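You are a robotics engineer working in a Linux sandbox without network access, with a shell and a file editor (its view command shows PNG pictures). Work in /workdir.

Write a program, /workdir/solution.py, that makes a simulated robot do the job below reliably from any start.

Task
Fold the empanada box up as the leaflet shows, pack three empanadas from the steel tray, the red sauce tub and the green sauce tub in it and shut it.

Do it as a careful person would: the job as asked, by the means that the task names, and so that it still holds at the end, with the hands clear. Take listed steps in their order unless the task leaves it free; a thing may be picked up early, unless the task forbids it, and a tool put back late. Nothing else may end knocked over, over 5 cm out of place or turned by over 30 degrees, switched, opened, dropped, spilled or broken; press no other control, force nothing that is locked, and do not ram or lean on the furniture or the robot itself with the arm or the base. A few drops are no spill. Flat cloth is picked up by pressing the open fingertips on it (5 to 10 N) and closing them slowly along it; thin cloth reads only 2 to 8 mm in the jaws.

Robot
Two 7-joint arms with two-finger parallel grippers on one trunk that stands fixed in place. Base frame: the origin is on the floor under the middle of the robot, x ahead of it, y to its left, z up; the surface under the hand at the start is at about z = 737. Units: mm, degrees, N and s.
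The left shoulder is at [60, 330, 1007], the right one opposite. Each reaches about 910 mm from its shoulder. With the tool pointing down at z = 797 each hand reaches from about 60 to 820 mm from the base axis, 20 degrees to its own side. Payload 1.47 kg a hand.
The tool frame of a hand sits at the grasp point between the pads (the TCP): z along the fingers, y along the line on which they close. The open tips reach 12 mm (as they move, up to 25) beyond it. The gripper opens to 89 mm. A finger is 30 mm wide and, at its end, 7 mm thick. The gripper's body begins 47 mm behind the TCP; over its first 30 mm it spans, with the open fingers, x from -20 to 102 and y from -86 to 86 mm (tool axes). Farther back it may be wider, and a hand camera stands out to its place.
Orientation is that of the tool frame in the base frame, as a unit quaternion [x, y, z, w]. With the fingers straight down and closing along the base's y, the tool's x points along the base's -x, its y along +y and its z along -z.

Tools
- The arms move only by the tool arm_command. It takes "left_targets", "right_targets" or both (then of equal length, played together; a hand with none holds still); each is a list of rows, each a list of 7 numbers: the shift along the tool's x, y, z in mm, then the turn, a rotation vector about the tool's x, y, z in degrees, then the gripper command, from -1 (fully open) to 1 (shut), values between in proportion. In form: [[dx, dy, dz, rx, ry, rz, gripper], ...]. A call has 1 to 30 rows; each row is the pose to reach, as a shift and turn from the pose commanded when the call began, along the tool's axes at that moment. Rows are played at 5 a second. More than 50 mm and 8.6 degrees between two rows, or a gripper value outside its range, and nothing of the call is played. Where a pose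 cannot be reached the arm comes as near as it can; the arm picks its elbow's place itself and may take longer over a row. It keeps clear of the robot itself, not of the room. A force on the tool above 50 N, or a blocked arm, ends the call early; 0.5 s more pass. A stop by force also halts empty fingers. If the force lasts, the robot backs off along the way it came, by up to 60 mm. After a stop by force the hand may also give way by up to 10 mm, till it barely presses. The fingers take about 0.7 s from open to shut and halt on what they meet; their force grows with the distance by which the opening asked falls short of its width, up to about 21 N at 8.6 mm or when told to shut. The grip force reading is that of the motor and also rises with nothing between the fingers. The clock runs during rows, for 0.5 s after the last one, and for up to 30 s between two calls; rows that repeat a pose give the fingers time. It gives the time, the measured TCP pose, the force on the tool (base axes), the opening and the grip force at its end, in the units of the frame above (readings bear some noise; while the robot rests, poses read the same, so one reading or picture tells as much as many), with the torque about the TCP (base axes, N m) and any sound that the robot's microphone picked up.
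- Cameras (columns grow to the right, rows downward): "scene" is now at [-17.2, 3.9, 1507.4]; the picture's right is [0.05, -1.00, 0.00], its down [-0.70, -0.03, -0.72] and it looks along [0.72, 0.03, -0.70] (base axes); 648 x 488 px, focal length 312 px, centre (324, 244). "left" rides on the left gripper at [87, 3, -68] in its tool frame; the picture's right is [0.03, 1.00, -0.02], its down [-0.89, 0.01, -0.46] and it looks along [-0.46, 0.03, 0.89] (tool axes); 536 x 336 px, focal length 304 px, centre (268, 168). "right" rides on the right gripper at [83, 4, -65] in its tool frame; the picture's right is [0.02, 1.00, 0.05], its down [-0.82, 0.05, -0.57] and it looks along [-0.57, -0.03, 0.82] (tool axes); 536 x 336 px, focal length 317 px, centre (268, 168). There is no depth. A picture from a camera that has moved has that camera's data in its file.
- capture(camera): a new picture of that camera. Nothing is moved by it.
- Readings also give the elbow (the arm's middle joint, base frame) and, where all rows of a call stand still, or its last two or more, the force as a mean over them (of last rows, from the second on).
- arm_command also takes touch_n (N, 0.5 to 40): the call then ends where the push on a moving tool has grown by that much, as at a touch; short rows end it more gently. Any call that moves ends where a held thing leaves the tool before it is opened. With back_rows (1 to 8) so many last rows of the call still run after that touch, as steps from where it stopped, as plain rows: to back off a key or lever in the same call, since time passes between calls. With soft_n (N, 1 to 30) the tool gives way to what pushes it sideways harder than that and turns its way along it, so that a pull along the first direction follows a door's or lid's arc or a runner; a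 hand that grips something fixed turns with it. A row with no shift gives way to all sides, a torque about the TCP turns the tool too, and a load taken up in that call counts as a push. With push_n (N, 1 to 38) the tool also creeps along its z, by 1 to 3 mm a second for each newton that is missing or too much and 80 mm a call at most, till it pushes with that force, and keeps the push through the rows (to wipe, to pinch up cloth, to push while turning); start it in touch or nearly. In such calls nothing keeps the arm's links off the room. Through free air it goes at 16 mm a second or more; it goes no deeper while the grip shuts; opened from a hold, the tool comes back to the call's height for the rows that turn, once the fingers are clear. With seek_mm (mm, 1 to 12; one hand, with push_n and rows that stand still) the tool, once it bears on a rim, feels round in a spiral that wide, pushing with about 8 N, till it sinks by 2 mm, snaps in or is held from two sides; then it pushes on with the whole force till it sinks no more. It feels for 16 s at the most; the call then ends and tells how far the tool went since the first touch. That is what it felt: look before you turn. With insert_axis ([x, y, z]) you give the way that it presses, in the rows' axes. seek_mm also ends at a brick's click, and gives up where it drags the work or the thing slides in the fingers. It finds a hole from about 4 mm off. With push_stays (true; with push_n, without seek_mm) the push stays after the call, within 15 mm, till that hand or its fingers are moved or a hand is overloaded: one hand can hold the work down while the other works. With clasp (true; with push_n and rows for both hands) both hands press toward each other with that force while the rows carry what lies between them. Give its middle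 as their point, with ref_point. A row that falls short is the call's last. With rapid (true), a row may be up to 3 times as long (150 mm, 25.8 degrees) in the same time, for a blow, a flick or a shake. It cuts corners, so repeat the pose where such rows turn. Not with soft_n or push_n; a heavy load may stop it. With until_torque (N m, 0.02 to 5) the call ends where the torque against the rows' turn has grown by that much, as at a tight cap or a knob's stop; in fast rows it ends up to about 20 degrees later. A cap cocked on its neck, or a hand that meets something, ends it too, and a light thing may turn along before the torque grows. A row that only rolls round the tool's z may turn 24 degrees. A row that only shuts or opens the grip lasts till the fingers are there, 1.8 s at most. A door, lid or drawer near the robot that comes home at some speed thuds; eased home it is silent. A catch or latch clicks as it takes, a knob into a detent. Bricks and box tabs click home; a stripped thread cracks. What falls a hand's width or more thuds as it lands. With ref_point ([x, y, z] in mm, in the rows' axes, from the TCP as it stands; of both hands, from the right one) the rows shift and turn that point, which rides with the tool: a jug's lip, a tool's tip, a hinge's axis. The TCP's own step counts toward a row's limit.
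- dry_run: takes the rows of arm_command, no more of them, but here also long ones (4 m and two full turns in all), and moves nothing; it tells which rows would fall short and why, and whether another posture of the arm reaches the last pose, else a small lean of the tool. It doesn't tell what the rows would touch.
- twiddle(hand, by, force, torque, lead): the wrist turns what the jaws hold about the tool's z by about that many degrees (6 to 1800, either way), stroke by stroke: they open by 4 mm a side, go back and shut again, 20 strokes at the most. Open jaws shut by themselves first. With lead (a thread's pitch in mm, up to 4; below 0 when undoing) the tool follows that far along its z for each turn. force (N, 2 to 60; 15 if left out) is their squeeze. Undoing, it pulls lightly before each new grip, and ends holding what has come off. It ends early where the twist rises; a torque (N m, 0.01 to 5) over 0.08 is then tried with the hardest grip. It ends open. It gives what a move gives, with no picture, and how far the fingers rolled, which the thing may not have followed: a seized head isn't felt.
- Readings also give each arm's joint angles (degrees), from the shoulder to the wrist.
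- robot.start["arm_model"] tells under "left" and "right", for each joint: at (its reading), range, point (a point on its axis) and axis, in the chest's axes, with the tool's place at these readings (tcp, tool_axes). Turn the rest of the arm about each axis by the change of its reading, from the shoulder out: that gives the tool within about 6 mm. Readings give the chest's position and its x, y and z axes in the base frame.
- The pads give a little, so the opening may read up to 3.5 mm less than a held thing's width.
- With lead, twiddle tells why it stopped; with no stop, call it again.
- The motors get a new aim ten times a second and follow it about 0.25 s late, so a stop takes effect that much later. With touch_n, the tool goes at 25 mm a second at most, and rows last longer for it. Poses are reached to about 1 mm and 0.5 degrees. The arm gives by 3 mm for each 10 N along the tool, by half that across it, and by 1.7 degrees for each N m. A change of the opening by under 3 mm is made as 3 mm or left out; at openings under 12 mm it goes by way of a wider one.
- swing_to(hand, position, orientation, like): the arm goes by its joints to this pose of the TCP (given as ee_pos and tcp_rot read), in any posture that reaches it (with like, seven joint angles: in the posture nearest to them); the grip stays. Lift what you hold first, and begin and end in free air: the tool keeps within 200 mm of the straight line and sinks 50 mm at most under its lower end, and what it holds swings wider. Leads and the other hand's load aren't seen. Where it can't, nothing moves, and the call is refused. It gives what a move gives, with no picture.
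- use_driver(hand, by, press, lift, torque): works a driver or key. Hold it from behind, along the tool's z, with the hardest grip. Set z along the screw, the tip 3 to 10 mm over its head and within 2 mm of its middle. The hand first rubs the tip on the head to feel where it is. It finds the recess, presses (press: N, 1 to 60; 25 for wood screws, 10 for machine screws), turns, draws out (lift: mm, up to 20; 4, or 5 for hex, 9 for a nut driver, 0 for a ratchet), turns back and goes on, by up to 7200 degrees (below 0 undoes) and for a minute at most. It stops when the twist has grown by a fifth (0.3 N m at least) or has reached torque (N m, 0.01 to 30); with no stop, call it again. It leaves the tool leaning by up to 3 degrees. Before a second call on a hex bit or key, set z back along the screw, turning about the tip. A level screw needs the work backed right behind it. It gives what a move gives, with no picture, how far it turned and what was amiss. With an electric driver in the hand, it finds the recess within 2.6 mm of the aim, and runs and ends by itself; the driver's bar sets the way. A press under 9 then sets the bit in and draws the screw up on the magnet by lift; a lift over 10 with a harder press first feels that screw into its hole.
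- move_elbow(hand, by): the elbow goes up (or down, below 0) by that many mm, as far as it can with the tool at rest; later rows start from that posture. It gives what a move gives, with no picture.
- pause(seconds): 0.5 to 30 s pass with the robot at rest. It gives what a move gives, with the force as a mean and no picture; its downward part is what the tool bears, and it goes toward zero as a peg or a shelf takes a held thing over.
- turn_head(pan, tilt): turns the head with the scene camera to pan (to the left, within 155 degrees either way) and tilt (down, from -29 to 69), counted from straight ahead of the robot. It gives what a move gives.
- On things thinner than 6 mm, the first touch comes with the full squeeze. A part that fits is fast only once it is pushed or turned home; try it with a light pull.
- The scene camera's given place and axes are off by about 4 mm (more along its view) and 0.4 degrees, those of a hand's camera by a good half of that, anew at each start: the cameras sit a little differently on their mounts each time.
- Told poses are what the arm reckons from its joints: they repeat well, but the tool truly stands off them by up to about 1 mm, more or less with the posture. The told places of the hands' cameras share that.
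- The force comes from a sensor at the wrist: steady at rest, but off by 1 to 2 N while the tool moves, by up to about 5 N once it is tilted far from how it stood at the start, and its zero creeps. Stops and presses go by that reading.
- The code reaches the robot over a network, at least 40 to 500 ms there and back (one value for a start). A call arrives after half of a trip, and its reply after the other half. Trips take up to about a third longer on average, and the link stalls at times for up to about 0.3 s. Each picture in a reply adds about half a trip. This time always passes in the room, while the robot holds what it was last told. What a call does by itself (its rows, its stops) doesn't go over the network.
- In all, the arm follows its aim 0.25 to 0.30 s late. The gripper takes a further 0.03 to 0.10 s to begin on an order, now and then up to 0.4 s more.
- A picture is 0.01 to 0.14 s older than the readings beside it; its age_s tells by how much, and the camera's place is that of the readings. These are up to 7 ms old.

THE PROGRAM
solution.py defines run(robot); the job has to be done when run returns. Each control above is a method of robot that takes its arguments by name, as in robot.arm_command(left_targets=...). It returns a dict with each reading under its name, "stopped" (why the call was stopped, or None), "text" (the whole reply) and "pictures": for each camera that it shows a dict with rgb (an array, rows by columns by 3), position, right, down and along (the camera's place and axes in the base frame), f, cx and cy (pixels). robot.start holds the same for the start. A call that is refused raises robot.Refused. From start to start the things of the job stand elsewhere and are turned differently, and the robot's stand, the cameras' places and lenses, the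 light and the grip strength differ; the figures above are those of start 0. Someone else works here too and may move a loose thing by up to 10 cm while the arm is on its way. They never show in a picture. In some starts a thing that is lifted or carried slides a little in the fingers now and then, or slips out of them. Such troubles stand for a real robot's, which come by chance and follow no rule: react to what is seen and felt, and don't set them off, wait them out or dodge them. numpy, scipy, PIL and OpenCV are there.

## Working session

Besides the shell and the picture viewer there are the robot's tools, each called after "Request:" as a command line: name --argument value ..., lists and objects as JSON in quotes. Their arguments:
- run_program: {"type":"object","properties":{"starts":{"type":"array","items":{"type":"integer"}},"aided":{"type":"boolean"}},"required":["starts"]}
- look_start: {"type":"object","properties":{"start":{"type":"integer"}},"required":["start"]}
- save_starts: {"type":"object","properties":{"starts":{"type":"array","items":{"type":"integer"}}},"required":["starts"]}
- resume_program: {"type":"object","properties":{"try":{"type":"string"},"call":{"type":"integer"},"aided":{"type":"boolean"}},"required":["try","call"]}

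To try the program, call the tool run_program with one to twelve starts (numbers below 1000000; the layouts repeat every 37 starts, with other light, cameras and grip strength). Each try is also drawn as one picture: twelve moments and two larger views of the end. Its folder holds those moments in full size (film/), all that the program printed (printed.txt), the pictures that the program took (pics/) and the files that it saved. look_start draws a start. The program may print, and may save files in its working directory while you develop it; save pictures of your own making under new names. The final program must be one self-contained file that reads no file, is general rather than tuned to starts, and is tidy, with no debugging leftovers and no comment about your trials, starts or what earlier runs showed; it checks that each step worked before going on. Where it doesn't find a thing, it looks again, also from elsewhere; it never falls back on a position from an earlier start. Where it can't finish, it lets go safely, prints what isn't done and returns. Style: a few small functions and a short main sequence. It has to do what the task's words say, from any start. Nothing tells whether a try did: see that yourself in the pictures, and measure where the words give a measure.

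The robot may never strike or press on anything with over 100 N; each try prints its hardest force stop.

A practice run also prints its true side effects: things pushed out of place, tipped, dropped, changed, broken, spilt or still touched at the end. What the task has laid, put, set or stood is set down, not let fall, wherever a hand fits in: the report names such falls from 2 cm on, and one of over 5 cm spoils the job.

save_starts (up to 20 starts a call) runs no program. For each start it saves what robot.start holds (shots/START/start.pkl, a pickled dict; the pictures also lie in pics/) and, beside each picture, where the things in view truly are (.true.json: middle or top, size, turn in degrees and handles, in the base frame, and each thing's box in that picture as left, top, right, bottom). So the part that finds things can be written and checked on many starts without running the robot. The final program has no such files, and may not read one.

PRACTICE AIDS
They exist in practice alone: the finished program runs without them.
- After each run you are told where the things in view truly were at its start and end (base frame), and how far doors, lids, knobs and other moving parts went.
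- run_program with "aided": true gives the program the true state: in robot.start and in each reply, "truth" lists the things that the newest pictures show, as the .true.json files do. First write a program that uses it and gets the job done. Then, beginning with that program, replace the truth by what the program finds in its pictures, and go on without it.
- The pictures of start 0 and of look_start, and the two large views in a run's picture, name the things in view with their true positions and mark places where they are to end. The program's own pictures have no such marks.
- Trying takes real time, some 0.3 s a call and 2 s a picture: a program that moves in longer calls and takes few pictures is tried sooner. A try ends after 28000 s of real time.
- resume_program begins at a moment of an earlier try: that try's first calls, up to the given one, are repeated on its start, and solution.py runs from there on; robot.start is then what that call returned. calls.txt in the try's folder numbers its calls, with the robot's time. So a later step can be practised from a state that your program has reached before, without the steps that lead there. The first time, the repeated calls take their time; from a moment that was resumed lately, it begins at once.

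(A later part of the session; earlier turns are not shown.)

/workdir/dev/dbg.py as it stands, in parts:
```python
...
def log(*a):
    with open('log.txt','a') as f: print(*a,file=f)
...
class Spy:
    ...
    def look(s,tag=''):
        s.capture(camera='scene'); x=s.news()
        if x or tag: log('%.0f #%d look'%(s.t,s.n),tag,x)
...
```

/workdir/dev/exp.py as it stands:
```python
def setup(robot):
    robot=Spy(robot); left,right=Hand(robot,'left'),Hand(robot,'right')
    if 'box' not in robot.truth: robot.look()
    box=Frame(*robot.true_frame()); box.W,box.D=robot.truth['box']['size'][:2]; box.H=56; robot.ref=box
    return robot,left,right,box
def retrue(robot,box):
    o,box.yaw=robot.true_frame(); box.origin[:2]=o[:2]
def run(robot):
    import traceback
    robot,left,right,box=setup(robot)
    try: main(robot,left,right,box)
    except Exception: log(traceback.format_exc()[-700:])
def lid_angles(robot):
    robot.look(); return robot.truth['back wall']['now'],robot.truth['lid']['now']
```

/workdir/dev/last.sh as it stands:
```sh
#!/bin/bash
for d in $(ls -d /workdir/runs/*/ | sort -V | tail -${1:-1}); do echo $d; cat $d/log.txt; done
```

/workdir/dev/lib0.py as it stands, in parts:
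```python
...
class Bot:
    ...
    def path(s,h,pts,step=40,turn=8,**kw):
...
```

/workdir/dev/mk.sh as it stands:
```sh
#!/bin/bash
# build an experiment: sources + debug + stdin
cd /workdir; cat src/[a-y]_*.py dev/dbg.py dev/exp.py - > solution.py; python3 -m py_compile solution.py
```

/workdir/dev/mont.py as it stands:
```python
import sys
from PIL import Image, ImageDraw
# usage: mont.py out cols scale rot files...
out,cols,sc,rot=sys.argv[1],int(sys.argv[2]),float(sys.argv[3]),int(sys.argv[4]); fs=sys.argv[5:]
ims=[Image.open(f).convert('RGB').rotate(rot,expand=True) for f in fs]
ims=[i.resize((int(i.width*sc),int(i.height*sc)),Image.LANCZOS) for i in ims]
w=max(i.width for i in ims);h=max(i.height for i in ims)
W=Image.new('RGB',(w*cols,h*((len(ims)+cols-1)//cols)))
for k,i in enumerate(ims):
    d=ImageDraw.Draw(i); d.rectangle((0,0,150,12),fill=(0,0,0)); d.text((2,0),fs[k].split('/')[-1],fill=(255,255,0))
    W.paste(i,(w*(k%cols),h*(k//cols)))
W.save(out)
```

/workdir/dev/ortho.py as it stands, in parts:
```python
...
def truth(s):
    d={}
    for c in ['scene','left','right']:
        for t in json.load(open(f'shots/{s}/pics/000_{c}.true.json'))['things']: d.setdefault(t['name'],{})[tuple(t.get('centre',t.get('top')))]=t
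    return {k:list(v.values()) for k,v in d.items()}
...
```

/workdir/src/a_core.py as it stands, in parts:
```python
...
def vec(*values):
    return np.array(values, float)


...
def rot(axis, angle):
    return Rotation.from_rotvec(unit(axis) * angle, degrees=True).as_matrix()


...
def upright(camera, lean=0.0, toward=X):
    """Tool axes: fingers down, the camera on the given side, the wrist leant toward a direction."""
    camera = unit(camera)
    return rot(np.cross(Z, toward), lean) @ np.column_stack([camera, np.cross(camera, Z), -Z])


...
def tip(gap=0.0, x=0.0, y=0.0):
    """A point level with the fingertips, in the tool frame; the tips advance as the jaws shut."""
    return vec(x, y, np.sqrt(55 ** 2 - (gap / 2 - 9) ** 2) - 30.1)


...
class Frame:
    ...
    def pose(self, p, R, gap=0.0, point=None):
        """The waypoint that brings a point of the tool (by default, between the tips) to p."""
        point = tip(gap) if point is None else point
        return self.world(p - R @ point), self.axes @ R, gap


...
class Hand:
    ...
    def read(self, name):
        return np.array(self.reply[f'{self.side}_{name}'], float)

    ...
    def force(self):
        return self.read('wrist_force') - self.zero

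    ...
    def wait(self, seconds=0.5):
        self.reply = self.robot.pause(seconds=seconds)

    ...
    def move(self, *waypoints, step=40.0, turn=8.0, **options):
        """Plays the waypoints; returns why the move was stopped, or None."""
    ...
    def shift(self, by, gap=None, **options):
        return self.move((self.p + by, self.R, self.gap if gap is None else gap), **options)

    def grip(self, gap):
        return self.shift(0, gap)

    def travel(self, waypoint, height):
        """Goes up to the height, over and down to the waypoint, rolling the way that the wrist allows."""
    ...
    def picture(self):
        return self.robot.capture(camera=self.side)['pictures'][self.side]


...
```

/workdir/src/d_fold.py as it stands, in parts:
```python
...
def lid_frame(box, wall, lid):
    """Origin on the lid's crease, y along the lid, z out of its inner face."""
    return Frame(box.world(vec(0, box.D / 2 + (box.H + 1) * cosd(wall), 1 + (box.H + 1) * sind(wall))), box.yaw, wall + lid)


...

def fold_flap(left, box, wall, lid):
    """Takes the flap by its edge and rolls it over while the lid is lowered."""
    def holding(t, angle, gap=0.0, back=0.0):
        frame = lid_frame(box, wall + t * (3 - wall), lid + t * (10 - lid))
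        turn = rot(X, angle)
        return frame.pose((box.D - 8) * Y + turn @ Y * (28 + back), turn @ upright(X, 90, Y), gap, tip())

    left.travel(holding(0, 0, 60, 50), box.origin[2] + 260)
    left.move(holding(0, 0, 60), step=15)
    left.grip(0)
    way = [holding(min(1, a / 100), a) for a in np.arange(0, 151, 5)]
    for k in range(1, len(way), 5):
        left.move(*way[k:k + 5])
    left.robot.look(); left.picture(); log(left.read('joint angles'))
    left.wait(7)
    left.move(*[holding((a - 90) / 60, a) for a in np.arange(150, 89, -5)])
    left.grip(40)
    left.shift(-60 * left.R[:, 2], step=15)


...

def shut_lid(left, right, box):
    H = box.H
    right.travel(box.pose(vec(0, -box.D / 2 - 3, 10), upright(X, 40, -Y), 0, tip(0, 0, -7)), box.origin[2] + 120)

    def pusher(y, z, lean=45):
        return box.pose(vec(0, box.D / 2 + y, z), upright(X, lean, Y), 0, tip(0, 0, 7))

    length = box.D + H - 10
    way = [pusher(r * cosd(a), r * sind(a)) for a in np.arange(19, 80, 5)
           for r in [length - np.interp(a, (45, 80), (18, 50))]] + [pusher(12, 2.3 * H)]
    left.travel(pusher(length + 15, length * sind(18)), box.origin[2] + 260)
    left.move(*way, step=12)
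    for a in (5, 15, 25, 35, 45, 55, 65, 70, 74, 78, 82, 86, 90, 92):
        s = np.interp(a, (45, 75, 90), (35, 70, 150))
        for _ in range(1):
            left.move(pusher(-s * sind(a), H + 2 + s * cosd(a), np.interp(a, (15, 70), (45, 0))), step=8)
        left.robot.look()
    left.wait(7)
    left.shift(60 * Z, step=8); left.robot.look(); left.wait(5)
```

```bash
cd /workdir && dev/last.sh; d=$(ls -d runs/*/ | sort -V | tail -1); python3 dev/mont.py pics/a.png 3 0.8 0 $(ls $d/pics/*.png | tail -14 | sed -n '1p;5p;10p;12,14p'); tail -1 $d/calls.txt
```

```text
/workdir/runs/033_start0/
465 #1 l 0.2,361.9,139.4 F 0.2,-0.4,0.2 g0   box(474,241,738)y3 t0 fw=90 iw=96 lbe=94 llw=90 ls=89 l=10 lf=89 rbe=92 rlw=89 rs=89 wt=84
466 #2 l 0.0,359.4,80.5 F -0.1,-0.4,0.3 g0   
468 #3 l -0.0,324.7,78.2 F 0.1,0.3,0.3 g0   box(474,240,738)y3 t0 l=12 lf=121
469 #4 l -0.2,304.3,66.1 F 0.0,0.4,0.3 g0   box(474,241,738)y3 t0 l=4 lf=140
471 #5 l -0.1,290.8,47.0 F 0.1,-3.0,2.5 g0   box(473,242,738)y3 t0 l=0 lf=154
472 #6 l 0.3,288.0,33.3 F -0.2,-4.5,1.8 g0   box(473,243,739)y3 t0 lf=172
479 #8 look  box(474,242,738)y3 t0
482 #9 l 0.0,359.5,80.6 F 0.1,-0.4,0.1 g0   box(474,241,738)y3 t0 l=1 lf=103
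486 #12 r -0.3,-109.5,35.2 F -0.0,-0.3,-0.4 g6   box(474,232,778)y3 t25 l=2 lf=102
489 #14 l 0.3,368.5,260.9 F 0.6,0.4,-0.3 g0   bw=-29
490 #15 l -0.2,369.4,84.9 F 0.3,-0.0,-0.7 g0   
492 #16 l -0.4,330.1,83.5 F 0.6,8.6,-1.3 g0   box(476,226,782)y4 t27 iw=95 lf=105 wt=85
495 #18 r 3.6,-101.8,37.5 F -0.8,-12.9,4.0 g7   box(477,232,738)y4 t0 iw=94 l=23 lf=108 wt=86
500 #19 l -0.8,197.4,194.5 F 0.2,0.3,-0.1 g0   box(474,241,738)y3 t0 l=75 lf=105
504 #20 l 8.8,139.5,81.5 F 0.1,2.1,2.0 g0 stopped in row 18 (left hand): the force on the tool passed its limit at 56 N (the readings are from after the stop); the commanded pose is now the measured one  bw=31 box(479,228,738)y3 t0 lbe=100 llw=91 l=76 rbe=102
504 #21 look  lbe=99 rbe=101
518 #23 l 0.1,214.6,191.7 F 0.1,-0.0,-0.8 g0   bw=32 lbe=94 llw=92 l=55 lf=103 rbe=98
521 #24 l 0.2,308.5,119.4 F -0.2,0.3,-0.8 g0   box(480,228,738)y3 t0 l=29
522 #25 l 0.3,358.6,119.1 F 0.3,-0.0,-0.9 g0   
522 #26 look  box(480,229,738)y3 t0
524 #27 r 4.2,-106.2,37.5 F -0.1,-0.3,0.3 g40   iw=93 l=28
525 #28 r 4.2,-105.1,107.4 F -0.0,-0.1,0.4 g40   
528 #29 r 4.0,-130.4,119.4 F 0.1,-0.4,0.3 g0   
530 #30 r -0.3,-120.4,24.3 F -0.1,-0.5,0.4 g0   box(481,241,738)y2 t0 iw=92 wt=87
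532 #31 l 0.1,368.0,261.1 F 0.6,-0.0,-1.1 g0   bw=-1 rbe=92
533 #32 l -0.8,368.7,85.1 F 0.2,0.1,-0.6 g0   
538 #33 l -0.6,223.9,189.8 F 0.3,0.1,-1.0 g0   bw=15 box(482,238,738)y2 t0 l=58
541 #34 l 0.5,131.5,143.2 F -1.3,3.5,3.0 g0   bw=28 box(482,237,738)y2 t0 lbe=95 l=78 rbe=94
543 #35 l 5.4,129.5,118.5 F 0.4,22.4,23.6 g0   bw=29 box(485,231,738)y3 t0 lbe=104 rbe=108 rlw=90
543 #36 look  lbe=105 rbe=109
545 #37 l -6.7,93.5,91.4 F 0.3,1.0,0.6 g0   bw=42 box(477,238,738)y5 t0 lbe=166 llw=105 l=109 rbe=168 rlw=103
545 #38 look  lbe=167
546 #39 l 0.1,100.3,105.2 F 0.1,0.3,-0.2 g0   bw=33 box(478,239,738)y4 t0 lbe=163 llw=103 l=103 rbe=166
548 #41 l 0.3,93.1,104.3 F 0.1,0.8,0.4 g0   bw=34 box(478,238,738)y4 t0 lbe=165 l=106 rbe=167
549 #43 l 0.3,85.7,102.9 F -0.2,0.8,0.7 g0   bw=36 box(478,239,738)y4 t0 lbe=166 l=109 rbe=169
550 #45 l 0.4,69.3,107.3 F 0.1,-0.0,0.2 g0   bw=39 box(479,238,738)y4 t0 lbe=168 llw=102 rbe=170
552 #47 l 0.3,51.8,106.8 F 0.0,0.0,0.5 g0   bw=43 box(479,239,738)y4 t0 lbe=171 llw=101 l=111 rbe=172
553 #49 l 0.3,42.8,104.9 F -0.1,0.1,0.4 g0   bw=44 box(479,238,738)y4 t0 lbe=172 llw=100 l=113
554 #51 l 0.3,36.3,101.5 F -0.0,-0.2,1.7 g0   bw=47 llw=103 l=114
556 #53 l 0.4,18.7,100.1 F 0.1,-0.1,1.0 g0   bw=51 box(479,238,738)y3 t0 llw=108 lf=102
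557 #55 l 1.1,-2.8,98.0 F -0.7,2.3,3.4 g0   bw=55 llw=117
557 #56 look  iw=93
559 #57 l 2.0,-23.7,94.3 F -0.8,5.9,8.6 g0   bw=60 box(479,237,738)y3 t0 iw=96 llw=131 l=112 wt=83
559 #58 look  bw=61
560 #59 l 4.4,-41.8,91.4 F -0.7,15.3,23.1 g0   bw=63 box(481,234,738)y3 t0 iw=101 llw=145 ls=88 l=111 rs=88 wt=78
561 #61 l 4.7,-42.9,90.2 F -4.5,16.4,32.1 g0   bw=64 iw=105 llw=148 wt=74
561 #62 look  l=110
571 #64 l 0.6,-47.0,137.0 F -0.3,-1.1,0.2 g0   bw=71 box(477,241,738)y4 t0 fw=89 iw=94 llw=124 ls=86 l=109 lf=118 rs=86 wt=43
289 577.8 s capture
```

View /workdir/pics/a.png

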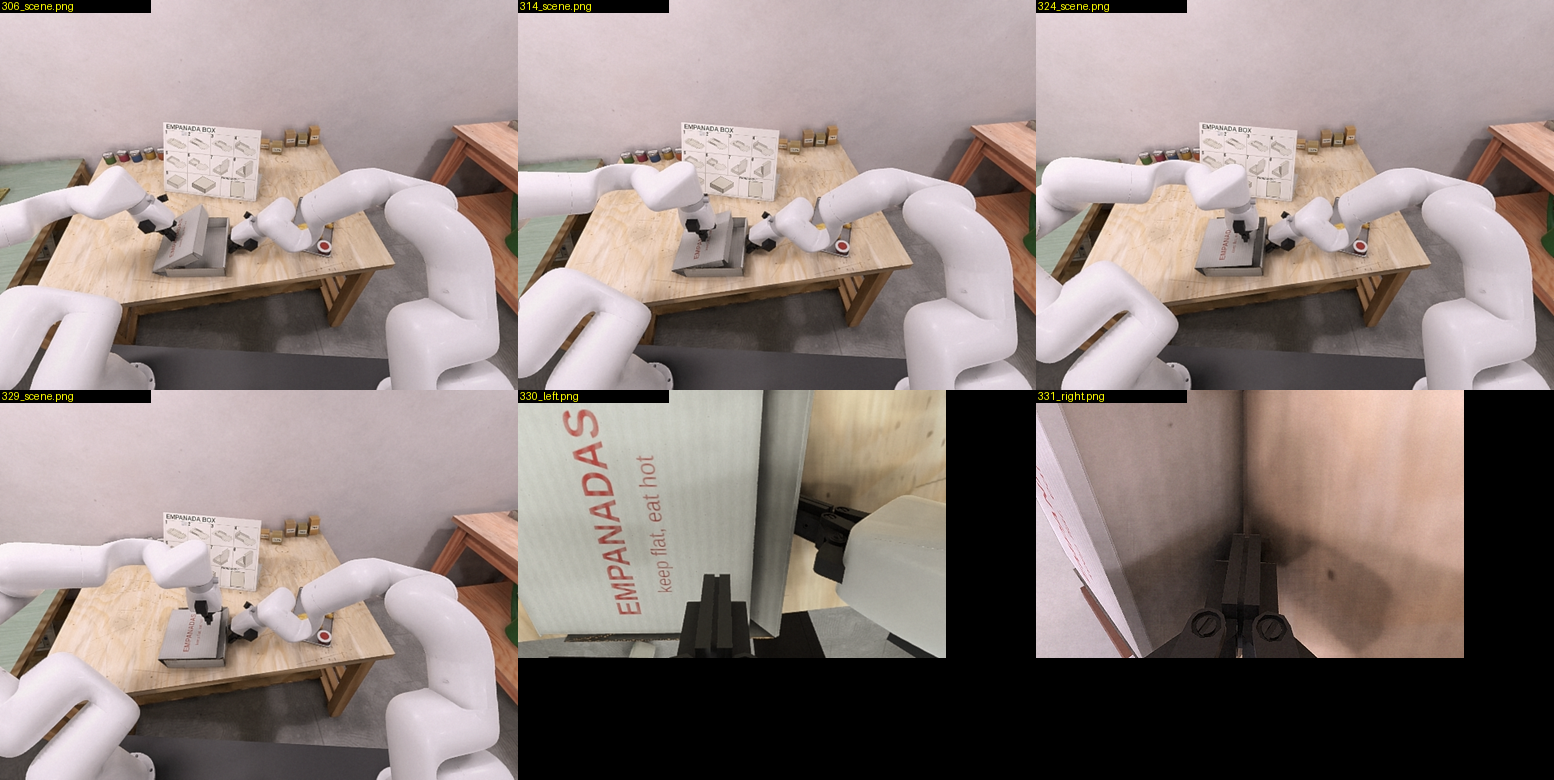

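```bash
cd /workdir && sed -n 228,234p runs/033_start0/calls.txt && python3 - <<'E'
s=open('src/d_fold.py').read()
s=s[:s.index("def shut_lid")]
s+='''def stand_lid(left, box):
    """Lifts the lid by its near wing and creases the back wall once more, so that the lid stands open."""
    hold = vec(4 - box.W / 2, 62, 16), upright(-Y, 45, Y)
    left.travel(lid_frame(box, 0, 0).pose(*hold, 50, tip()), box.origin[2] + 130)
    left.grip(0)
    way = [lid_frame(box, *angles).pose(*hold) for angles in np.linspace((0, 0), (90, -12), 19)]
    for k in range(1, 19, 6):
        left.move(*way[k:k + 6]); left.robot.look()
    left.wait(7)
    left.move(*[lid_frame(box, *angles).pose(*hold) for angles in np.linspace((90, -12), (42, 38), 11)])
    left.wait(4); left.robot.look()
    left.move(lid_frame(box, 40, 20).pose(*hold), turn=4)
    left.grip(40)
    left.shift(-70 * left.R[:, 2], step=15)


def shut_lid(left, right, box):
    H = box.H
    right.travel(box.pose(vec(0, -box.D / 2 - 2, 10), upright(X, 40, -Y), 0, tip(0, 0, -7)), box.origin[2] + 120)

    def backer(y, z, lean=60, gap=0):
        return box.pose(vec(0, box.D / 2 + y, z), upright(X, lean, Y), gap, tip(gap, 0, -gap / 2))

    left.travel(backer(210, H - 8), box.origin[2] + 280)
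    for w in [(130, H - 8), (80, H - 8), (50, H - 8), (30, H - 10), (15, H - 12), (5, H - 12), (6, H - 8, 60, 20), (1, H - 8, 60, 40),
              (1, H - 10, 50, 70), (1, H - 14, 40, 80), (1, H - 17, 33, 80), (1, H - 20, 28, 80), (1, H - 22, 24, 80), (1, H - 23, 20, 80), (1, H - 24, 18, 80)]:
        if left.move(backer(*w), step=8, turn=3) or np.linalg.norm(left.force()) > 20:
            break
        left.robot.look()
    left.picture(); right.picture()
    left.wait(8)
    left.move(backer(3, H + 30, 30, 80), step=5)
    left.shift(60 * Z, step=8); left.robot.look(); left.wait(5)
'''
open('src/d_fold.py','w').write(s)
E
dev/mk.sh <<'E'
def main(robot,left,right,box):
    right.gap=0; robot.verbose=True
    stand_lid(left,box); robot.look()
    right.grip(40); right.shift(70*Z)
    shut_lid(left,right,box); robot.look(); left.picture(); right.picture()
E
```

```text
228 479.5 s capture
229 482.2 s arm_command
230 482.4 s capture
231 482.5 s capture
232 485.5 s arm_command
233 485.6 s capture
234 488.6 s arm_command
```

Request:
resume_program --try "033_start0" --call 231 --aided true

```text
start 0: the program ran to its end; ended at 576 s after 63 calls; force stops 0; side effects: the hand isn't clear of eb box; picture: runs/034_start0/film.png
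truly, at the start (base frame, mm): empanada box middle [548.0, 227.0, 738.0], turned -10.0 degrees; empanada middle [579.0, -161.0, 755.0], turned -111.0 degrees; empanada box inside top [548.0, 228.0, 739.0], turned -10.0 degrees; empanada middle [715.0, -198.0, 755.0], turned -110.0 degrees; empanada middle [636.0, -212.0, 755.0], turned -120.0 degrees; sauce tub middle [495.0, -203.0, 755.0], turned -88.0 degrees; sauce tub middle [521.0, -99.0, 755.0], turned -156.0 degrees; empanada box left side middle [416.0, 249.0, 738.0], turned to 0.0 degrees (shut 90.0, open 0.0); empanada box left front ear middle [396.0, 128.0, 738.0], turned to -0.0 degrees (shut 90.0, open 0.0); empanada box front wall middle [527.0, 104.0, 738.0], turned to -0.0 degrees (shut 90.0, open 0.0); empanada box wall top middle [522.0, 74.0, 738.0], turned to -0.0 degrees (shut 90.0, open 0.0); empanada box inner wall middle [516.0, 45.0, 738.0], turned to -0.0 degrees (shut 90.0, open 0.0); steel tray middle [615.0, -180.0, 743.0], turned -104.0 degrees; empanada box left back ear middle [437.0, 370.0, 738.0], turned to 0.0 degrees (shut 90.0, open 0.0); empanada box back wall middle [569.0, 349.0, 738.0], turned to -0.0 degrees (shut 90.0, open 0.0); empanada box right side middle [679.0, 204.0, 738.0], turned to 0.0 degrees (shut 90.0, open 0.0)
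truly, at the end (base frame, mm): empanada box middle [474.0, 241.0, 738.0], turned 3.0 degrees; empanada middle [579.0, -161.0, 755.0], turned -111.0 degrees; empanada middle [636.0, -212.0, 755.0], turned -120.0 degrees; sauce tub middle [495.0, -203.0, 755.0], turned -88.0 degrees; sauce tub middle [521.0, -99.0, 755.0], turned -156.0 degrees; empanada box front wall middle [479.0, 145.0, 766.0], turned to 89.5 degrees (shut 90.0, open 0.0); empanada box wall top middle [478.0, 147.0, 794.0], turned to 85.0 degrees (shut 90.0, open 0.0); empanada box lid middle [473.0, 260.0, 838.0], turned to 66.3 degrees (shut 90.0, open 0.0); empanada box lid flap middle [477.0, 172.0, 858.0], turned to 102.1 degrees (shut 90.0, open 0.0); empanada box back wall middle [468.0, 339.0, 766.0], turned to 85.5 degrees (shut 90.0, open 0.0); empanada box left lid wing middle [372.0, 240.0, 819.0], turned to 90.4 degrees (shut 90.0, open 0.0); empanada box right side middle [579.0, 246.0, 766.0], turned to 89.3 degrees (shut 90.0, open 0.0); empanada box left side middle [368.0, 235.0, 766.0], turned to 89.3 degrees (shut 90.0, open 0.0); empanada box right back ear middle [545.0, 338.0, 766.0], turned to 89.4 degrees (shut 90.0, open 0.0); empanada box left back ear middle [393.0, 330.0, 766.0], turned to 89.5 degrees (shut 90.0, open 0.0); steel tray middle [615.0, -180.0, 743.0], turned -104.0 degrees
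truly, parts that move: empanada box left side turns from 90 (shut) to 0 (open) degrees: 0 at the start, 0 to 89.4 on the way, 89.3 at the end; empanada box left front ear turns from 90 (shut) to 0 (open) degrees: -0 at the start, -0 to -0 on the way, -0 at the end; empanada box front wall turns from 90 (shut) to 0 (open) degrees: -0 at the start, -0 to 90.4 on the way, 89.5 at the end; empanada box wall top turns from 90 (shut) to 0 (open) degrees: -0 at the start, -0 to 85 on the way, 85 at the end; empanada box inner wall turns from 90 (shut) to 0 (open) degrees: -0 at the start, -0 to 96.2 on the way, 94.2 at the end; empanada box left back ear turns from 90 (shut) to 0 (open) degrees: 0 at the start, 0 to 94.4 on the way, 89.5 at the end; empanada box back wall turns from 90 (shut) to 0 (open) degrees: -0 at the start, -0.3 to 91.1 on the way, 85.5 at the end; empanada box right side turns from 90 (shut) to 0 (open) degrees: 0 at the start, 0 to 89.3 on the way, 89.3 at the end
```

```bash
cd /workdir && dev/last.sh; d=$(ls -d runs/*/ | sort -V | tail -1); python3 dev/mont.py pics/a.png 3 0.8 0 $(ls $d/pics/*.png | tail -7 | sed -n '1,3p;5,7p'); tail -1 $d/calls.txt
```

```text
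/workdir/runs/034_start0/
486 #1 l -100.7,232.0,130.6 F 0.3,0.4,-0.4 g50   box(474,241,738)y3 t0 fw=90 iw=96 lbe=94 llw=90 ls=89 l=1 lf=103 rlw=89 rs=89 wt=84
488 #2 l -101.6,231.1,34.5 F 0.2,-0.2,-0.8 g50   
489 #3 l -101.6,231.5,34.4 F 0.3,-0.2,-0.5 g2   
491 #4 l -101.2,201.5,94.4 F -0.5,0.9,-1.1 g2   bw=27 box(474,240,739)y3 t0 l=0 wt=85
493 #6 l -100.8,146.9,133.3 F -0.7,1.0,-0.5 g2   bw=59 box(474,240,738)y3 t0 l=-5
493 #7 look  box(474,240,739)y3 t0
495 #8 l -100.7,80.6,142.3 F -0.4,1.1,0.2 g2   bw=89 box(474,241,738)y3 t0 l=-10 wt=84
495 #9 look  box(474,240,738)y3 t0 wt=85
506 #11 l -100.3,118.7,123.7 F -0.3,-1.1,2.5 g2   bw=43 box(474,241,738)y3 t0 l=38
513 #14 l -100.7,149.8,123.6 F -0.9,-0.5,0.7 g2   bw=41 l=20
514 #15 l -100.5,149.6,123.6 F -0.3,-1.4,0.2 g40   bw=29 l=8
516 #16 l -100.5,131.3,190.7 F -0.1,-1.1,-0.2 g40   
516 #17 look  rbe=92
517 #18 r -0.8,-93.7,38.2 F -0.1,-0.3,0.2 g40   iw=94
518 #19 r -1.1,-93.3,108.1 F -0.1,-0.3,0.5 g40   
521 #20 r -0.5,-117.8,120.5 F -0.2,-0.2,0.3 g0   
523 #21 r 0.2,-118.3,23.2 F -0.1,-0.5,0.3 g0   box(474,242,738)y3 t0
527 #22 l 1.2,326.3,280.5 F 0.4,0.4,-1.5 g0   
529 #23 l 1.0,325.4,59.4 F 0.4,0.3,-1.1 g0   
532 #24 l 1.0,245.8,59.7 F 0.3,0.6,-0.7 g0   bw=33
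534 #26 l 0.6,195.7,59.9 F 0.3,0.2,-0.8 g0   bw=43 l=10
536 #28 l 0.9,165.7,60.0 F 0.4,0.7,-0.9 g0   bw=50 box(474,240,738)y3 t0 l=12
538 #30 l 0.1,146.3,57.9 F 0.4,0.9,-1.2 g0   bw=61 l=13
539 #32 l -0.3,131.3,55.7 F 0.7,1.1,-0.9 g0   bw=75 l=12
540 #34 l 0.5,121.0,56.2 F 0.5,1.2,-0.9 g0   bw=87
541 #36 l -0.0,118.5,69.1 F 0.4,3.4,-0.4 g20   bw=90 box(474,240,749)y3 t7 l=13 rbe=93
543 #38 l 1.0,108.6,77.5 F 0.6,3.9,0.0 g41   box(475,240,754)y3 t10
545 #40 l 0.1,88.6,84.8 F -0.1,3.6,0.8 g73   box(474,240,762)y3 t15 l=18
547 #42 l 1.3,79.0,81.2 F 0.3,7.4,3.0 g80   bw=91 box(475,238,763)y3 t16 l=27
549 #44 l 2.2,76.0,76.3 F 0.1,9.7,5.0 g79   box(476,238,761)y3 t14 l=43
549 #45 look  box(476,238,760)y3 t14 l=44
551 #46 l 0.1,68.1,68.3 F -0.2,0.8,0.6 g81   box(474,241,738)y3 t0 l=73 lf=102
551 #47 look  l=74
552 #48 l 0.1,65.3,63.7 F 0.4,-0.3,0.3 g80   bw=90 l=83
553 #50 l 0.0,64.0,60.8 F -0.1,0.3,0.4 g80   l=88
554 #52 l 0.1,63.0,58.7 F -0.4,-0.1,0.7 g80   l=90
567 #57 l 0.1,71.1,119.5 F 0.1,-0.0,-0.1 g80   bw=86 l=66
569 #58 l -0.2,70.7,179.5 F -0.5,-0.1,-0.4 g80   
294 575.5 s capture
```

View /workdir/pics/a.png

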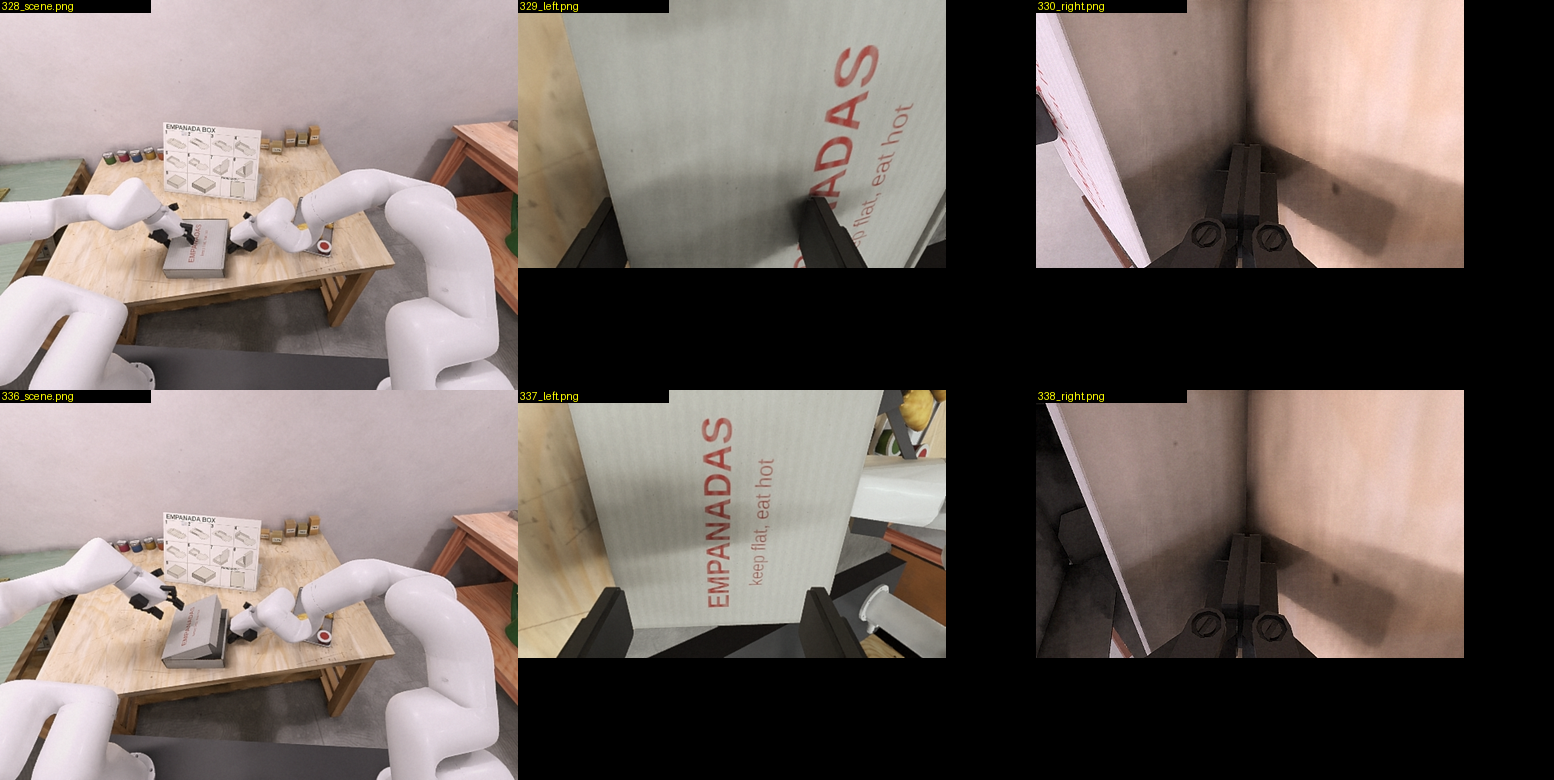

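```bash
cd /workdir && sed -n 283,289p runs/034_start0/calls.txt; dev/mk.sh <<'E'
def main(robot,left,right,box):
    right.gap=0; robot.verbose=True; D,H=box.D,box.H
    left.move(box.pose(vec(0,D/2-60,H+2),upright(X),80,tip(80,0,40)),step=6,turn=3)
    left.move(box.pose(vec(0,-D/2+35,H+2),upright(X),0),step=10); robot.look()
    for f in (8,20,33):
        left.move(*[(left.p,left.R,0)]*10,push_n=f); robot.look(); log(left.reply['text'][-200:] if f==8 else '')
    left.shift(60*Z,step=4); robot.look(); left.wait(5); robot.look()
E
```

```text
283 554.3 s arm_command
284 554.5 s capture
285 554.6 s capture
286 554.8 s capture
287 563.5 s pause
288 566.8 s arm_command
289 569.1 s arm_command
```

Request:
resume_program --try "034_start0" --call 286 --aided true

```text
start 0: the program ran to its end; ended at 578 s after 13 calls; force stops 1, the hardest at 59 N; side effects: the hand isn't clear of eb box; picture: runs/035_start0/film.png
truly, at the start (base frame, mm): empanada box middle [548.0, 227.0, 738.0], turned -10.0 degrees; empanada middle [579.0, -161.0, 755.0], turned -111.0 degrees; empanada box inside top [548.0, 228.0, 739.0], turned -10.0 degrees; empanada middle [715.0, -198.0, 755.0], turned -110.0 degrees; empanada middle [636.0, -212.0, 755.0], turned -120.0 degrees; sauce tub middle [495.0, -203.0, 755.0], turned -88.0 degrees; sauce tub middle [521.0, -99.0, 755.0], turned -156.0 degrees; empanada box left side middle [416.0, 249.0, 738.0], turned to 0.0 degrees (shut 90.0, open 0.0); empanada box left front ear middle [396.0, 128.0, 738.0], turned to -0.0 degrees (shut 90.0, open 0.0); empanada box front wall middle [527.0, 104.0, 738.0], turned to -0.0 degrees (shut 90.0, open 0.0); empanada box wall top middle [522.0, 74.0, 738.0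], turned to -0.0 degrees (shut 90.0, open 0.0); empanada box inner wall middle [516.0, 45.0, 738.0], turned to -0.0 degrees (shut 90.0, open 0.0); steel tray middle [615.0, -180.0, 743.0], turned -104.0 degrees; empanada box left back ear middle [437.0, 370.0, 738.0], turned to 0.0 degrees (shut 90.0, open 0.0); empanada box back wall middle [569.0, 349.0, 738.0], turned to -0.0 degrees (shut 90.0, open 0.0); empanada box right side middle [679.0, 204.0, 738.0], turned to 0.0 degrees (shut 90.0, open 0.0)
truly, at the end (base frame, mm): empanada box middle [489.0, 203.0, 738.0], turned 6.0 degrees; empanada middle [579.0, -161.0, 755.0], turned -111.0 degrees; empanada middle [715.0, -198.0, 755.0], turned -110.0 degrees; empanada middle [636.0, -212.0, 755.0], turned -120.0 degrees; sauce tub middle [495.0, -203.0, 755.0], turned -88.0 degrees; empanada box front wall middle [498.0, 107.0, 766.0], turned to 89.5 degrees (shut 90.0, open 0.0); empanada box wall top middle [498.0, 110.0, 794.0], turned to 86.4 degrees (shut 90.0, open 0.0); empanada box lid middle [487.0, 221.0, 837.0], turned to 66.5 degrees (shut 90.0, open 0.0); empanada box back wall middle [480.0, 301.0, 766.0], turned to 85.6 degrees (shut 90.0, open 0.0); empanada box left back ear middle [404.0, 289.0, 766.0], turned to 89.4 degrees (shut 90.0, open 0.0); empanada box lid flap middle [496.0, 134.0, 857.0], turned to 101.8 degrees (shut 90.0, open 0.0); empanada box right back ear middle [556.0, 304.0, 766.0], turned to 89.4 degrees (shut 90.0, open 0.0); empanada box left lid wing middle [388.0, 198.0, 819.0], turned to 90.4 degrees (shut 90.0, open 0.0); empanada box left side middle [384.0, 193.0, 766.0], turned to 89.6 degrees (shut 90.0, open 0.0); empanada box right side middle [594.0, 213.0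, 766.0], turned to 89.6 degrees (shut 90.0, open 0.0); steel tray middle [615.0, -180.0, 743.0], turned -104.0 degrees
truly, parts that move: empanada box left side turns from 90 (shut) to 0 (open) degrees: 0 at the start, 0 to 89.6 on the way, 89.6 at the end; empanada box left front ear turns from 90 (shut) to 0 (open) degrees: -0 at the start, -0 to -0 on the way, -0 at the end; empanada box front wall turns from 90 (shut) to 0 (open) degrees: -0 at the start, -0 to 90.4 on the way, 89.5 at the end; empanada box wall top turns from 90 (shut) to 0 (open) degrees: -0 at the start, -0 to 86.4 on the way, 86.4 at the end; empanada box inner wall turns from 90 (shut) to 0 (open) degrees: -0 at the start, -0 to 96 on the way, 94.2 at the end; empanada box left back ear turns from 90 (shut) to 0 (open) degrees: 0 at the start, 0 to 118.5 on the way, 89.4 at the end; empanada box back wall turns from 90 (shut) to 0 (open) degrees: -0 at the start, -0 to 91.1 on the way, 85.6 at the end; empanada box right side turns from 90 (shut) to 0 (open) degrees: 0 at the start, 0 to 89.6 on the way, 89.6 at the end
```

```bash
cd /workdir && dev/last.sh
```

```text
/workdir/runs/035_start0/
557 #1 l 0.2,75.3,73.2 F -0.2,-0.7,0.4 g80   bw=88 box(473,249,738)y2 t0 fw=90 lbe=91 llw=90 ls=89 l=92 lf=102 rbe=91 rlw=89 rs=89 wt=85
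560 #2 l 5.8,18.2,79.1 F 0.2,3.6,-0.9 g88 stopped in row 11 (left hand): the force on the tool passed its limit at 59 N (the readings are from after the stop); the commanded pose is now the measured one  bw=90 box(484,214,745)y5 t4 lbe=94 ls=90 l=90 rbe=94 wt=86
560 #3 look  rs=90
563 #4 l 7.5,20.7,78.2 F -1.3,11.9,8.6 g74   l=92
ool's z of: [240.0, -140.0]
chest position: [-0.2, -0.1, 1006.9]
chest axes: [[1.0, 0.0, 0.0002], [0.0, 1.0, 0.0], [-0.0002, 0.0, 1.0]]
head pan, tilt: [2.6, 44.2]
stops so far: 1, the hardest at 59 N
566 #6 l 8.6,18.8,68.8 F -3.0,9.5,19.1 g82   

569 #8 l 9.0,16.4,64.4 F -6.1,6.4,33.0 g88   

572 #10 l 8.7,34.2,103.1 F -0.9,7.3,1.2 g12 stopped in row 14 (left hand): the held thing left the tool; the commanded pose is now the measured one  l=91
572 #11 look  box(490,202,738)y6 t0 l=76
578 #13 look  box(489,203,738)y6 t0 l=66
```

```bash
cd /workdir && python3 - <<'E'
import sys; sys.path.insert(0,'dev')
from ortho import truth
for s in range(12):
    t=truth(s); print(s,t['empanada box'][0]['size'][:2],[e['size'] for e in t.get('empanada',[])][:1],[e['size'] for e in t.get('sauce tub',[])][:1],t['steel tray'][0]['size'], [(e['centre'][:2],e['yaw']) for e in t['empanada']] if s<0 else '')
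E
python3 - <<'E'
s=open('/workdir/src/d_fold.py').read()
a=s.index("def fold_flap"); b=s.index("def shut_lid")
s=s[:a]+'''def fold_flap(left, box, lid):
    """Takes the flap by its edge and folds it square: it must stay springy, to hold the lid shut."""
    def holding(angle, gap=0.0, back=0.0):
        turn = rot(X, angle)
        return lid.pose((box.D - 8) * Y + turn @ Y * (26 + back), turn @ upright(X, 90, Y), gap, tip())

    left.travel(holding(0, 75, 50), box.origin[2] + 260)
    left.move(holding(0, 75), step=15)
    left.grip(0)
    left.move(*[holding(angle) for angle in np.arange(5, 96, 5)])
    left.wait(4)
    left.move(*[holding(angle) for angle in np.arange(90, 54, -5)])
    left.grip(40)
    left.shift(-60 * left.R[:, 2], step=15)


'''+s[b:]
open('/workdir/src/d_fold.py','w').write(s)
E
dev/mk.sh <<'E'
def main(robot,left,right,box):
    right.gap=0
    fold_flap(left,box,lid_frame(box,*lid_angles(robot))); robot.look()
    right.grip(40); right.shift(70*Z)
    left.travel((vec(350,560,1080),upright(X),40),1080); robot.look()
    right.travel((vec(600,-180,930),upright(X,20,-X),89),930); right.picture()
    e=[i for i in robot.items if i['name']=='empanada'][0]; t=[i for i in robot.items if i['name']!='empanada'][0]; log(e,t)
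    a=rot(Z,e['yaw'])@X; c=vec(*e['centre'])
    right.travel((c+60*Z,upright(-a),89),880); right.picture()
    right.travel((c+45*Z,upright(a,40,a),89),880); right.picture()
    b=np.cross(a,Z)
    right.travel((c+45*Z,upright(b,40,b),89),880); right.picture()
    right.travel((vec(*t['centre'])+45*Z,upright(-Y,40,-Y),89),880); right.picture()
    right.travel((vec(450,-300,1000),upright(X),89),1000); robot.look()
E
```

```text
0 [210.0, 191.0] [[107.0, 56.0, 29.0]] [[50.0, 50.0, 29.0]] [158.0, 272.0, 12.0] 
1 [209.0, 200.0] [[105.0, 56.0, 30.0]] [[45.0, 45.0, 28.0]] [160.0, 284.0, 12.0] 
2 [192.0, 192.0] [[105.0, 55.0, 27.0]] [[46.0, 46.0, 31.0]] [168.0, 273.0, 12.0] 
3 [231.0, 197.0] [[100.0, 53.0, 30.0]] [[45.0, 45.0, 32.0]] [182.0, 262.0, 11.0] 
4 [200.0, 203.0] [[100.0, 53.0, 29.0]] [[49.0, 49.0, 32.0]] [162.0, 259.0, 11.0] 
5 [231.0, 176.0] [[106.0, 56.0, 31.0]] [[47.0, 47.0, 31.0]] [163.0, 277.0, 13.0] Traceback (most recent call last):
  File "<stdin>", line 4, in <module>
KeyError: 'steel tray'
```

Request:
resume_program --try "032_start0" --call 203 --aided true

```text
start 0: the program ran to its end; ended at 431 s after 1 calls; force stops 0; side effects: eb box front is still touched; eb box inner is still touched; picture: runs/036_start0/film.png
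truly, at the start (base frame, mm): empanada box middle [548.0, 227.0, 738.0], turned -10.0 degrees; empanada middle [579.0, -161.0, 755.0], turned -111.0 degrees; empanada box inside top [548.0, 228.0, 739.0], turned -10.0 degrees; empanada middle [715.0, -198.0, 755.0], turned -110.0 degrees; empanada middle [636.0, -212.0, 755.0], turned -120.0 degrees; sauce tub middle [495.0, -203.0, 755.0], turned -88.0 degrees; sauce tub middle [521.0, -99.0, 755.0], turned -156.0 degrees; empanada box left side middle [416.0, 249.0, 738.0], turned to 0.0 degrees (shut 90.0, open 0.0); empanada box left front ear middle [396.0, 128.0, 738.0], turned to -0.0 degrees (shut 90.0, open 0.0); empanada box front wall middle [527.0, 104.0, 738.0], turned to -0.0 degrees (shut 90.0, open 0.0); empanada box wall top middle [522.0, 74.0, 738.0], turned to -0.0 degrees (shut 90.0, open 0.0); empanada box inner wall middle [516.0, 45.0, 738.0], turned to -0.0 degrees (shut 90.0, open 0.0); steel tray middle [615.0, -180.0, 743.0], turned -104.0 degrees; empanada box left back ear middle [437.0, 370.0, 738.0], turned to 0.0 degrees (shut 90.0, open 0.0); empanada box back wall middle [569.0, 349.0, 738.0], turned to -0.0 degrees (shut 90.0, open 0.0); empanada box right side middle [679.0, 204.0, 738.0], turned to 0.0 degrees (shut 90.0, open 0.0)
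truly, at the end (base frame, mm): empanada box middle [474.0, 241.0, 738.0], turned 3.0 degrees; empanada middle [579.0, -161.0, 755.0], turned -111.0 degrees; empanada box inside top [474.0, 242.0, 739.0], turned 3.0 degrees; empanada middle [636.0, -212.0, 755.0], turned -120.0 degrees; sauce tub middle [495.0, -203.0, 755.0], turned -88.0 degrees; sauce tub middle [521.0, -99.0, 755.0], turned -156.0 degrees; empanada box inner wall middle [478.0, 150.0, 768.0], turned to 96.4 degrees (shut 90.0, open 0.0); empanada box front wall middle [479.0, 145.0, 767.0], turned to 89.9 degrees (shut 90.0, open 0.0); empanada box wall top middle [478.0, 148.0, 795.0], turned to 84.1 degrees (shut 90.0, open 0.0); empanada box left side middle [368.0, 236.0, 766.0], turned to 89.0 degrees (shut 90.0, open 0.0); empanada box right side middle [579.0, 246.0, 767.0], turned to 89.0 degrees (shut 90.0, open 0.0); empanada box lid flap middle [459.0, 534.0, 910.0], turned to -28.4 degrees (shut 90.0, open 0.0); empanada box left lid wing middle [363.0, 429.0, 853.0], turned to 90.5 degrees (shut 90.0, open 0.0); empanada box lid middle [464.0, 448.0, 835.0], turned to 14.7 degrees (shut 90.0, open 0.0); empanada box left back ear middle [393.0, 328.0, 766.0], turned to 94.4 degrees (shut 90.0, open 0.0); empanada box right back ear middle [546.0, 337.0, 767.0], turned to 92.4 degrees (shut 90.0, open 0.0)
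truly, parts that move: empanada box left side turns from 90 (shut) to 0 (open) degrees: 0 at the start, 0 to 89.1 on the way, 89 at the end; empanada box left front ear turns from 90 (shut) to 0 (open) degrees: -0 at the start, -0 to -0 on the way, -0 at the end; empanada box front wall turns from 90 (shut) to 0 (open) degrees: -0 at the start, -0 to 90 on the way, 89.9 at the end; empanada box wall top turns from 90 (shut) to 0 (open) degrees: -0 at the start, -0 to 84.1 on the way, 84.1 at the end; empanada box inner wall turns from 90 (shut) to 0 (open) degrees: -0 at the start, -0 to 96.9 on the way, 96.4 at the end; empanada box left back ear turns from 90 (shut) to 0 (open) degrees: 0 at the start, 0 to 94.4 on the way, 94.4 at the end; empanada box back wall turns from 90 (shut) to 0 (open) degrees: -0 at the start, -0 to 31.5 on the way, 30.8 at the end; empanada box right side turns from 90 (shut) to 0 (open) degrees: 0 at the start, 0 to 89 on the way, 89 at the end
```

```bash
cd /workdir && dev/last.sh; d=$(ls -d runs/*/ | sort -V | tail -1); python3 dev/mont.py pics/a.png 3 0.9 0 $(ls $d/pics/*.png | tail -6); tail -1 $d/calls.txt
```

```text
/workdir/runs/036_start0/
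431 #1 look  box(474,241,738)y3 t0 fw=90 iw=96 lbe=94 llw=90 ls=89 l=15 lf=-28 rbe=92 rs=89 wt=84
Traceback (most recent call last):
  File "solution.py", line 490, in run
    try: main(robot,left,right,box)
         ~~~~^^^^^^^^^^^^^^^^^^^^^^
  File "solution.py", line 496, in main
    fold_flap(left,box,lid_frame(box,*lid_angles(robot))); robot.look()
                                      ~~~~~~~~~~^^^^^^^
  File "solution.py", line 493, in lid_angles
    robot.look(); return robot.truth['back wall']['now'],robot.truth['lid']['now']
                         ~~~~~~~~~~~^^^^^^^^^^^^^
KeyError: 'back wall'

204 431.1 s capture
```

View /workdir/pics/a.png

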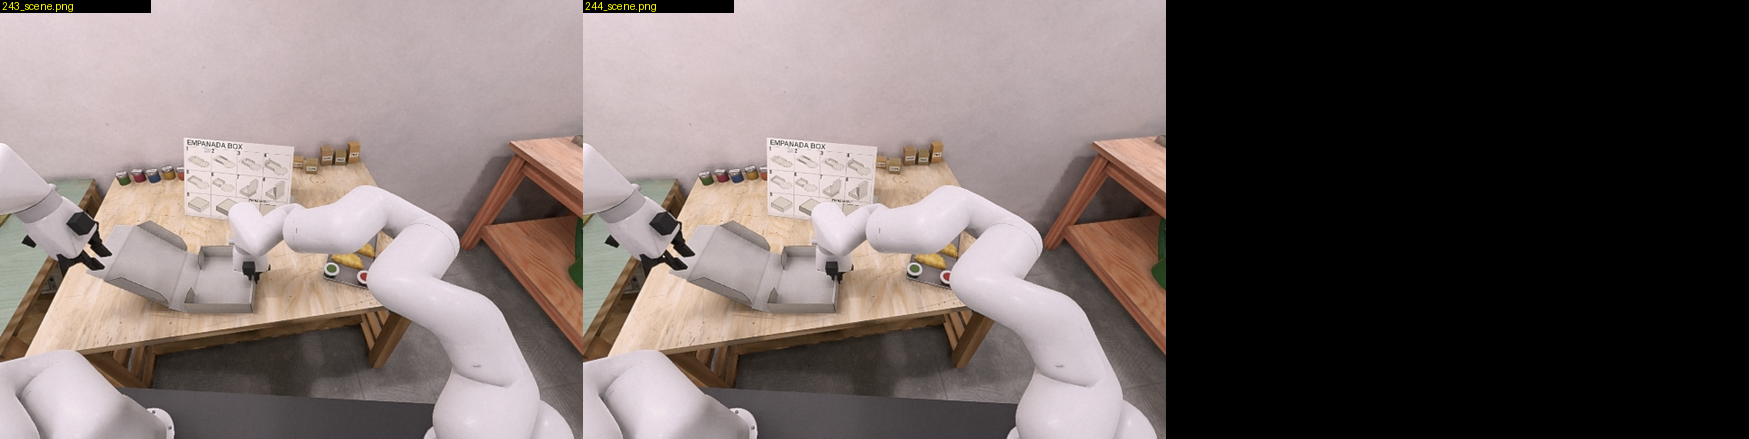

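```bash
cd /workdir && sed -i 's/lid_frame(box,\*lid_angles(robot))/lid_frame(box,31,15)/' solution.py && python3 - <<'E'
import sys; sys.path.insert(0,'dev')
from ortho import truth
for s in range(6,12):
    t=truth(s); print(s,t['empanada box'][0]['size'][:2],[e['size'] for e in t.get('empanada',[])][:1],[e['size'] for e in t.get('sauce tub',[])][:1])
E
```

```text
6 [225.0, 179.0] [[96.0, 51.0, 31.0]] [[44.0, 44.0, 30.0]]
7 [206.0, 196.0] [[106.0, 56.0, 29.0]] [[44.0, 44.0, 29.0]]
8 [199.0, 197.0] [[103.0, 54.0, 28.0]] [[46.0, 46.0, 31.0]]
9 [214.0, 205.0] [[104.0, 55.0, 30.0]] [[49.0, 49.0, 32.0]]
10 [233.0, 185.0] [[100.0, 53.0, 29.0]] [[48.0, 48.0, 31.0]]
11 [225.0, 176.0] [[102.0, 54.0, 27.0]] [[46.0, 46.0, 31.0]]
```

Request:
resume_program --try "032_start0" --call 203 --aided true

```text
start 0: the program ran to its end; ended at 504 s after 37 calls; force stops 0; side effects: none; picture: runs/037_start0/film.png
truly, at the start (base frame, mm): empanada box middle [548.0, 227.0, 738.0], turned -10.0 degrees; empanada middle [579.0, -161.0, 755.0], turned -111.0 degrees; empanada box inside top [548.0, 228.0, 739.0], turned -10.0 degrees; empanada middle [715.0, -198.0, 755.0], turned -110.0 degrees; empanada middle [636.0, -212.0, 755.0], turned -120.0 degrees; sauce tub middle [495.0, -203.0, 755.0], turned -88.0 degrees; sauce tub middle [521.0, -99.0, 755.0], turned -156.0 degrees; empanada box left side middle [416.0, 249.0, 738.0], turned to 0.0 degrees (shut 90.0, open 0.0); empanada box left front ear middle [396.0, 128.0, 738.0], turned to -0.0 degrees (shut 90.0, open 0.0); empanada box front wall middle [527.0, 104.0, 738.0], turned to -0.0 degrees (shut 90.0, open 0.0); empanada box wall top middle [522.0, 74.0, 738.0], turned to -0.0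 degrees (shut 90.0, open 0.0); empanada box inner wall middle [516.0, 45.0, 738.0], turned to -0.0 degrees (shut 90.0, open 0.0); steel tray middle [615.0, -180.0, 743.0], turned -104.0 degrees; empanada box left back ear middle [437.0, 370.0, 738.0], turned to 0.0 degrees (shut 90.0, open 0.0); empanada box back wall middle [569.0, 349.0, 738.0], turned to -0.0 degrees (shut 90.0, open 0.0); empanada box right side middle [679.0, 204.0, 738.0], turned to 0.0 degrees (shut 90.0, open 0.0)
truly, at the end (base frame, mm): empanada box middle [474.0, 240.0, 738.0], turned 3.0 degrees; empanada middle [579.0, -161.0, 755.0], turned -111.0 degrees; empanada box inside top [474.0, 242.0, 739.0], turned 3.0 degrees; empanada middle [715.0, -198.0, 755.0], turned -110.0 degrees; empanada middle [636.0, -212.0, 755.0], turned -120.0 degrees; sauce tub middle [495.0, -203.0, 755.0], turned -88.0 degrees; sauce tub middle [521.0, -99.0, 755.0], turned -156.0 degrees; empanada box lid flap middle [460.0, 516.0, 916.0], turned to 53.6 degrees (shut 90.0, open 0.0); empanada box left lid wing middle [362.0, 435.0, 847.0], turned to 90.5 degrees (shut 90.0, open 0.0); empanada box lid middle [463.0, 453.0, 828.0], turned to 15.7 degrees (shut 90.0, open 0.0); steel tray middle [615.0, -180.0, 743.0], turned -104.0 degrees; empanada box right lid wing middle [566.0, 445.0, 847.0], turned to 89.1 degrees (shut 90.0, open 0.0); empanada box left back ear middle [393.0, 328.0, 766.0], turned to 94.4 degrees (shut 90.0, open 0.0); empanada box back wall middle [468.0, 361.0, 751.0], turned to 28.1 degrees (shut 90.0, open 0.0); empanada box right back ear middle [545.0, 336.0, 766.0], turned to 92.4 degrees (shut 90.0, open 0.0)
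truly, parts that move: empanada box left side turns from 90 (shut) to 0 (open) degrees: 0 at the start, 0 to 89 on the way, 89 at the end; empanada box left front ear turns from 90 (shut) to 0 (open) degrees: -0 at the start, -0 to 89.6 on the way, 89.6 at the end; empanada box front wall turns from 90 (shut) to 0 (open) degrees: -0 at the start, -0 to 89.9 on the way, 89.5 at the end; empanada box wall top turns from 90 (shut) to 0 (open) degrees: -0 at the start, -0 to 84.4 on the way, 84.4 at the end; empanada box inner wall turns from 90 (shut) to 0 (open) degrees: -0 at the start, -0 to 96.4 on the way, 94.9 at the end; empanada box left back ear turns from 90 (shut) to 0 (open) degrees: 0 at the start, 0 to 94.4 on the way, 94.4 at the end; empanada box back wall turns from 90 (shut) to 0 (open) degrees: -0 at the start, -0 to 28.1 on the way, 28.1 at the end; empanada box right side turns from 90 (shut) to 0 (open) degrees: 0 at the start, 0 to 89 on the way, 89 at the end
```

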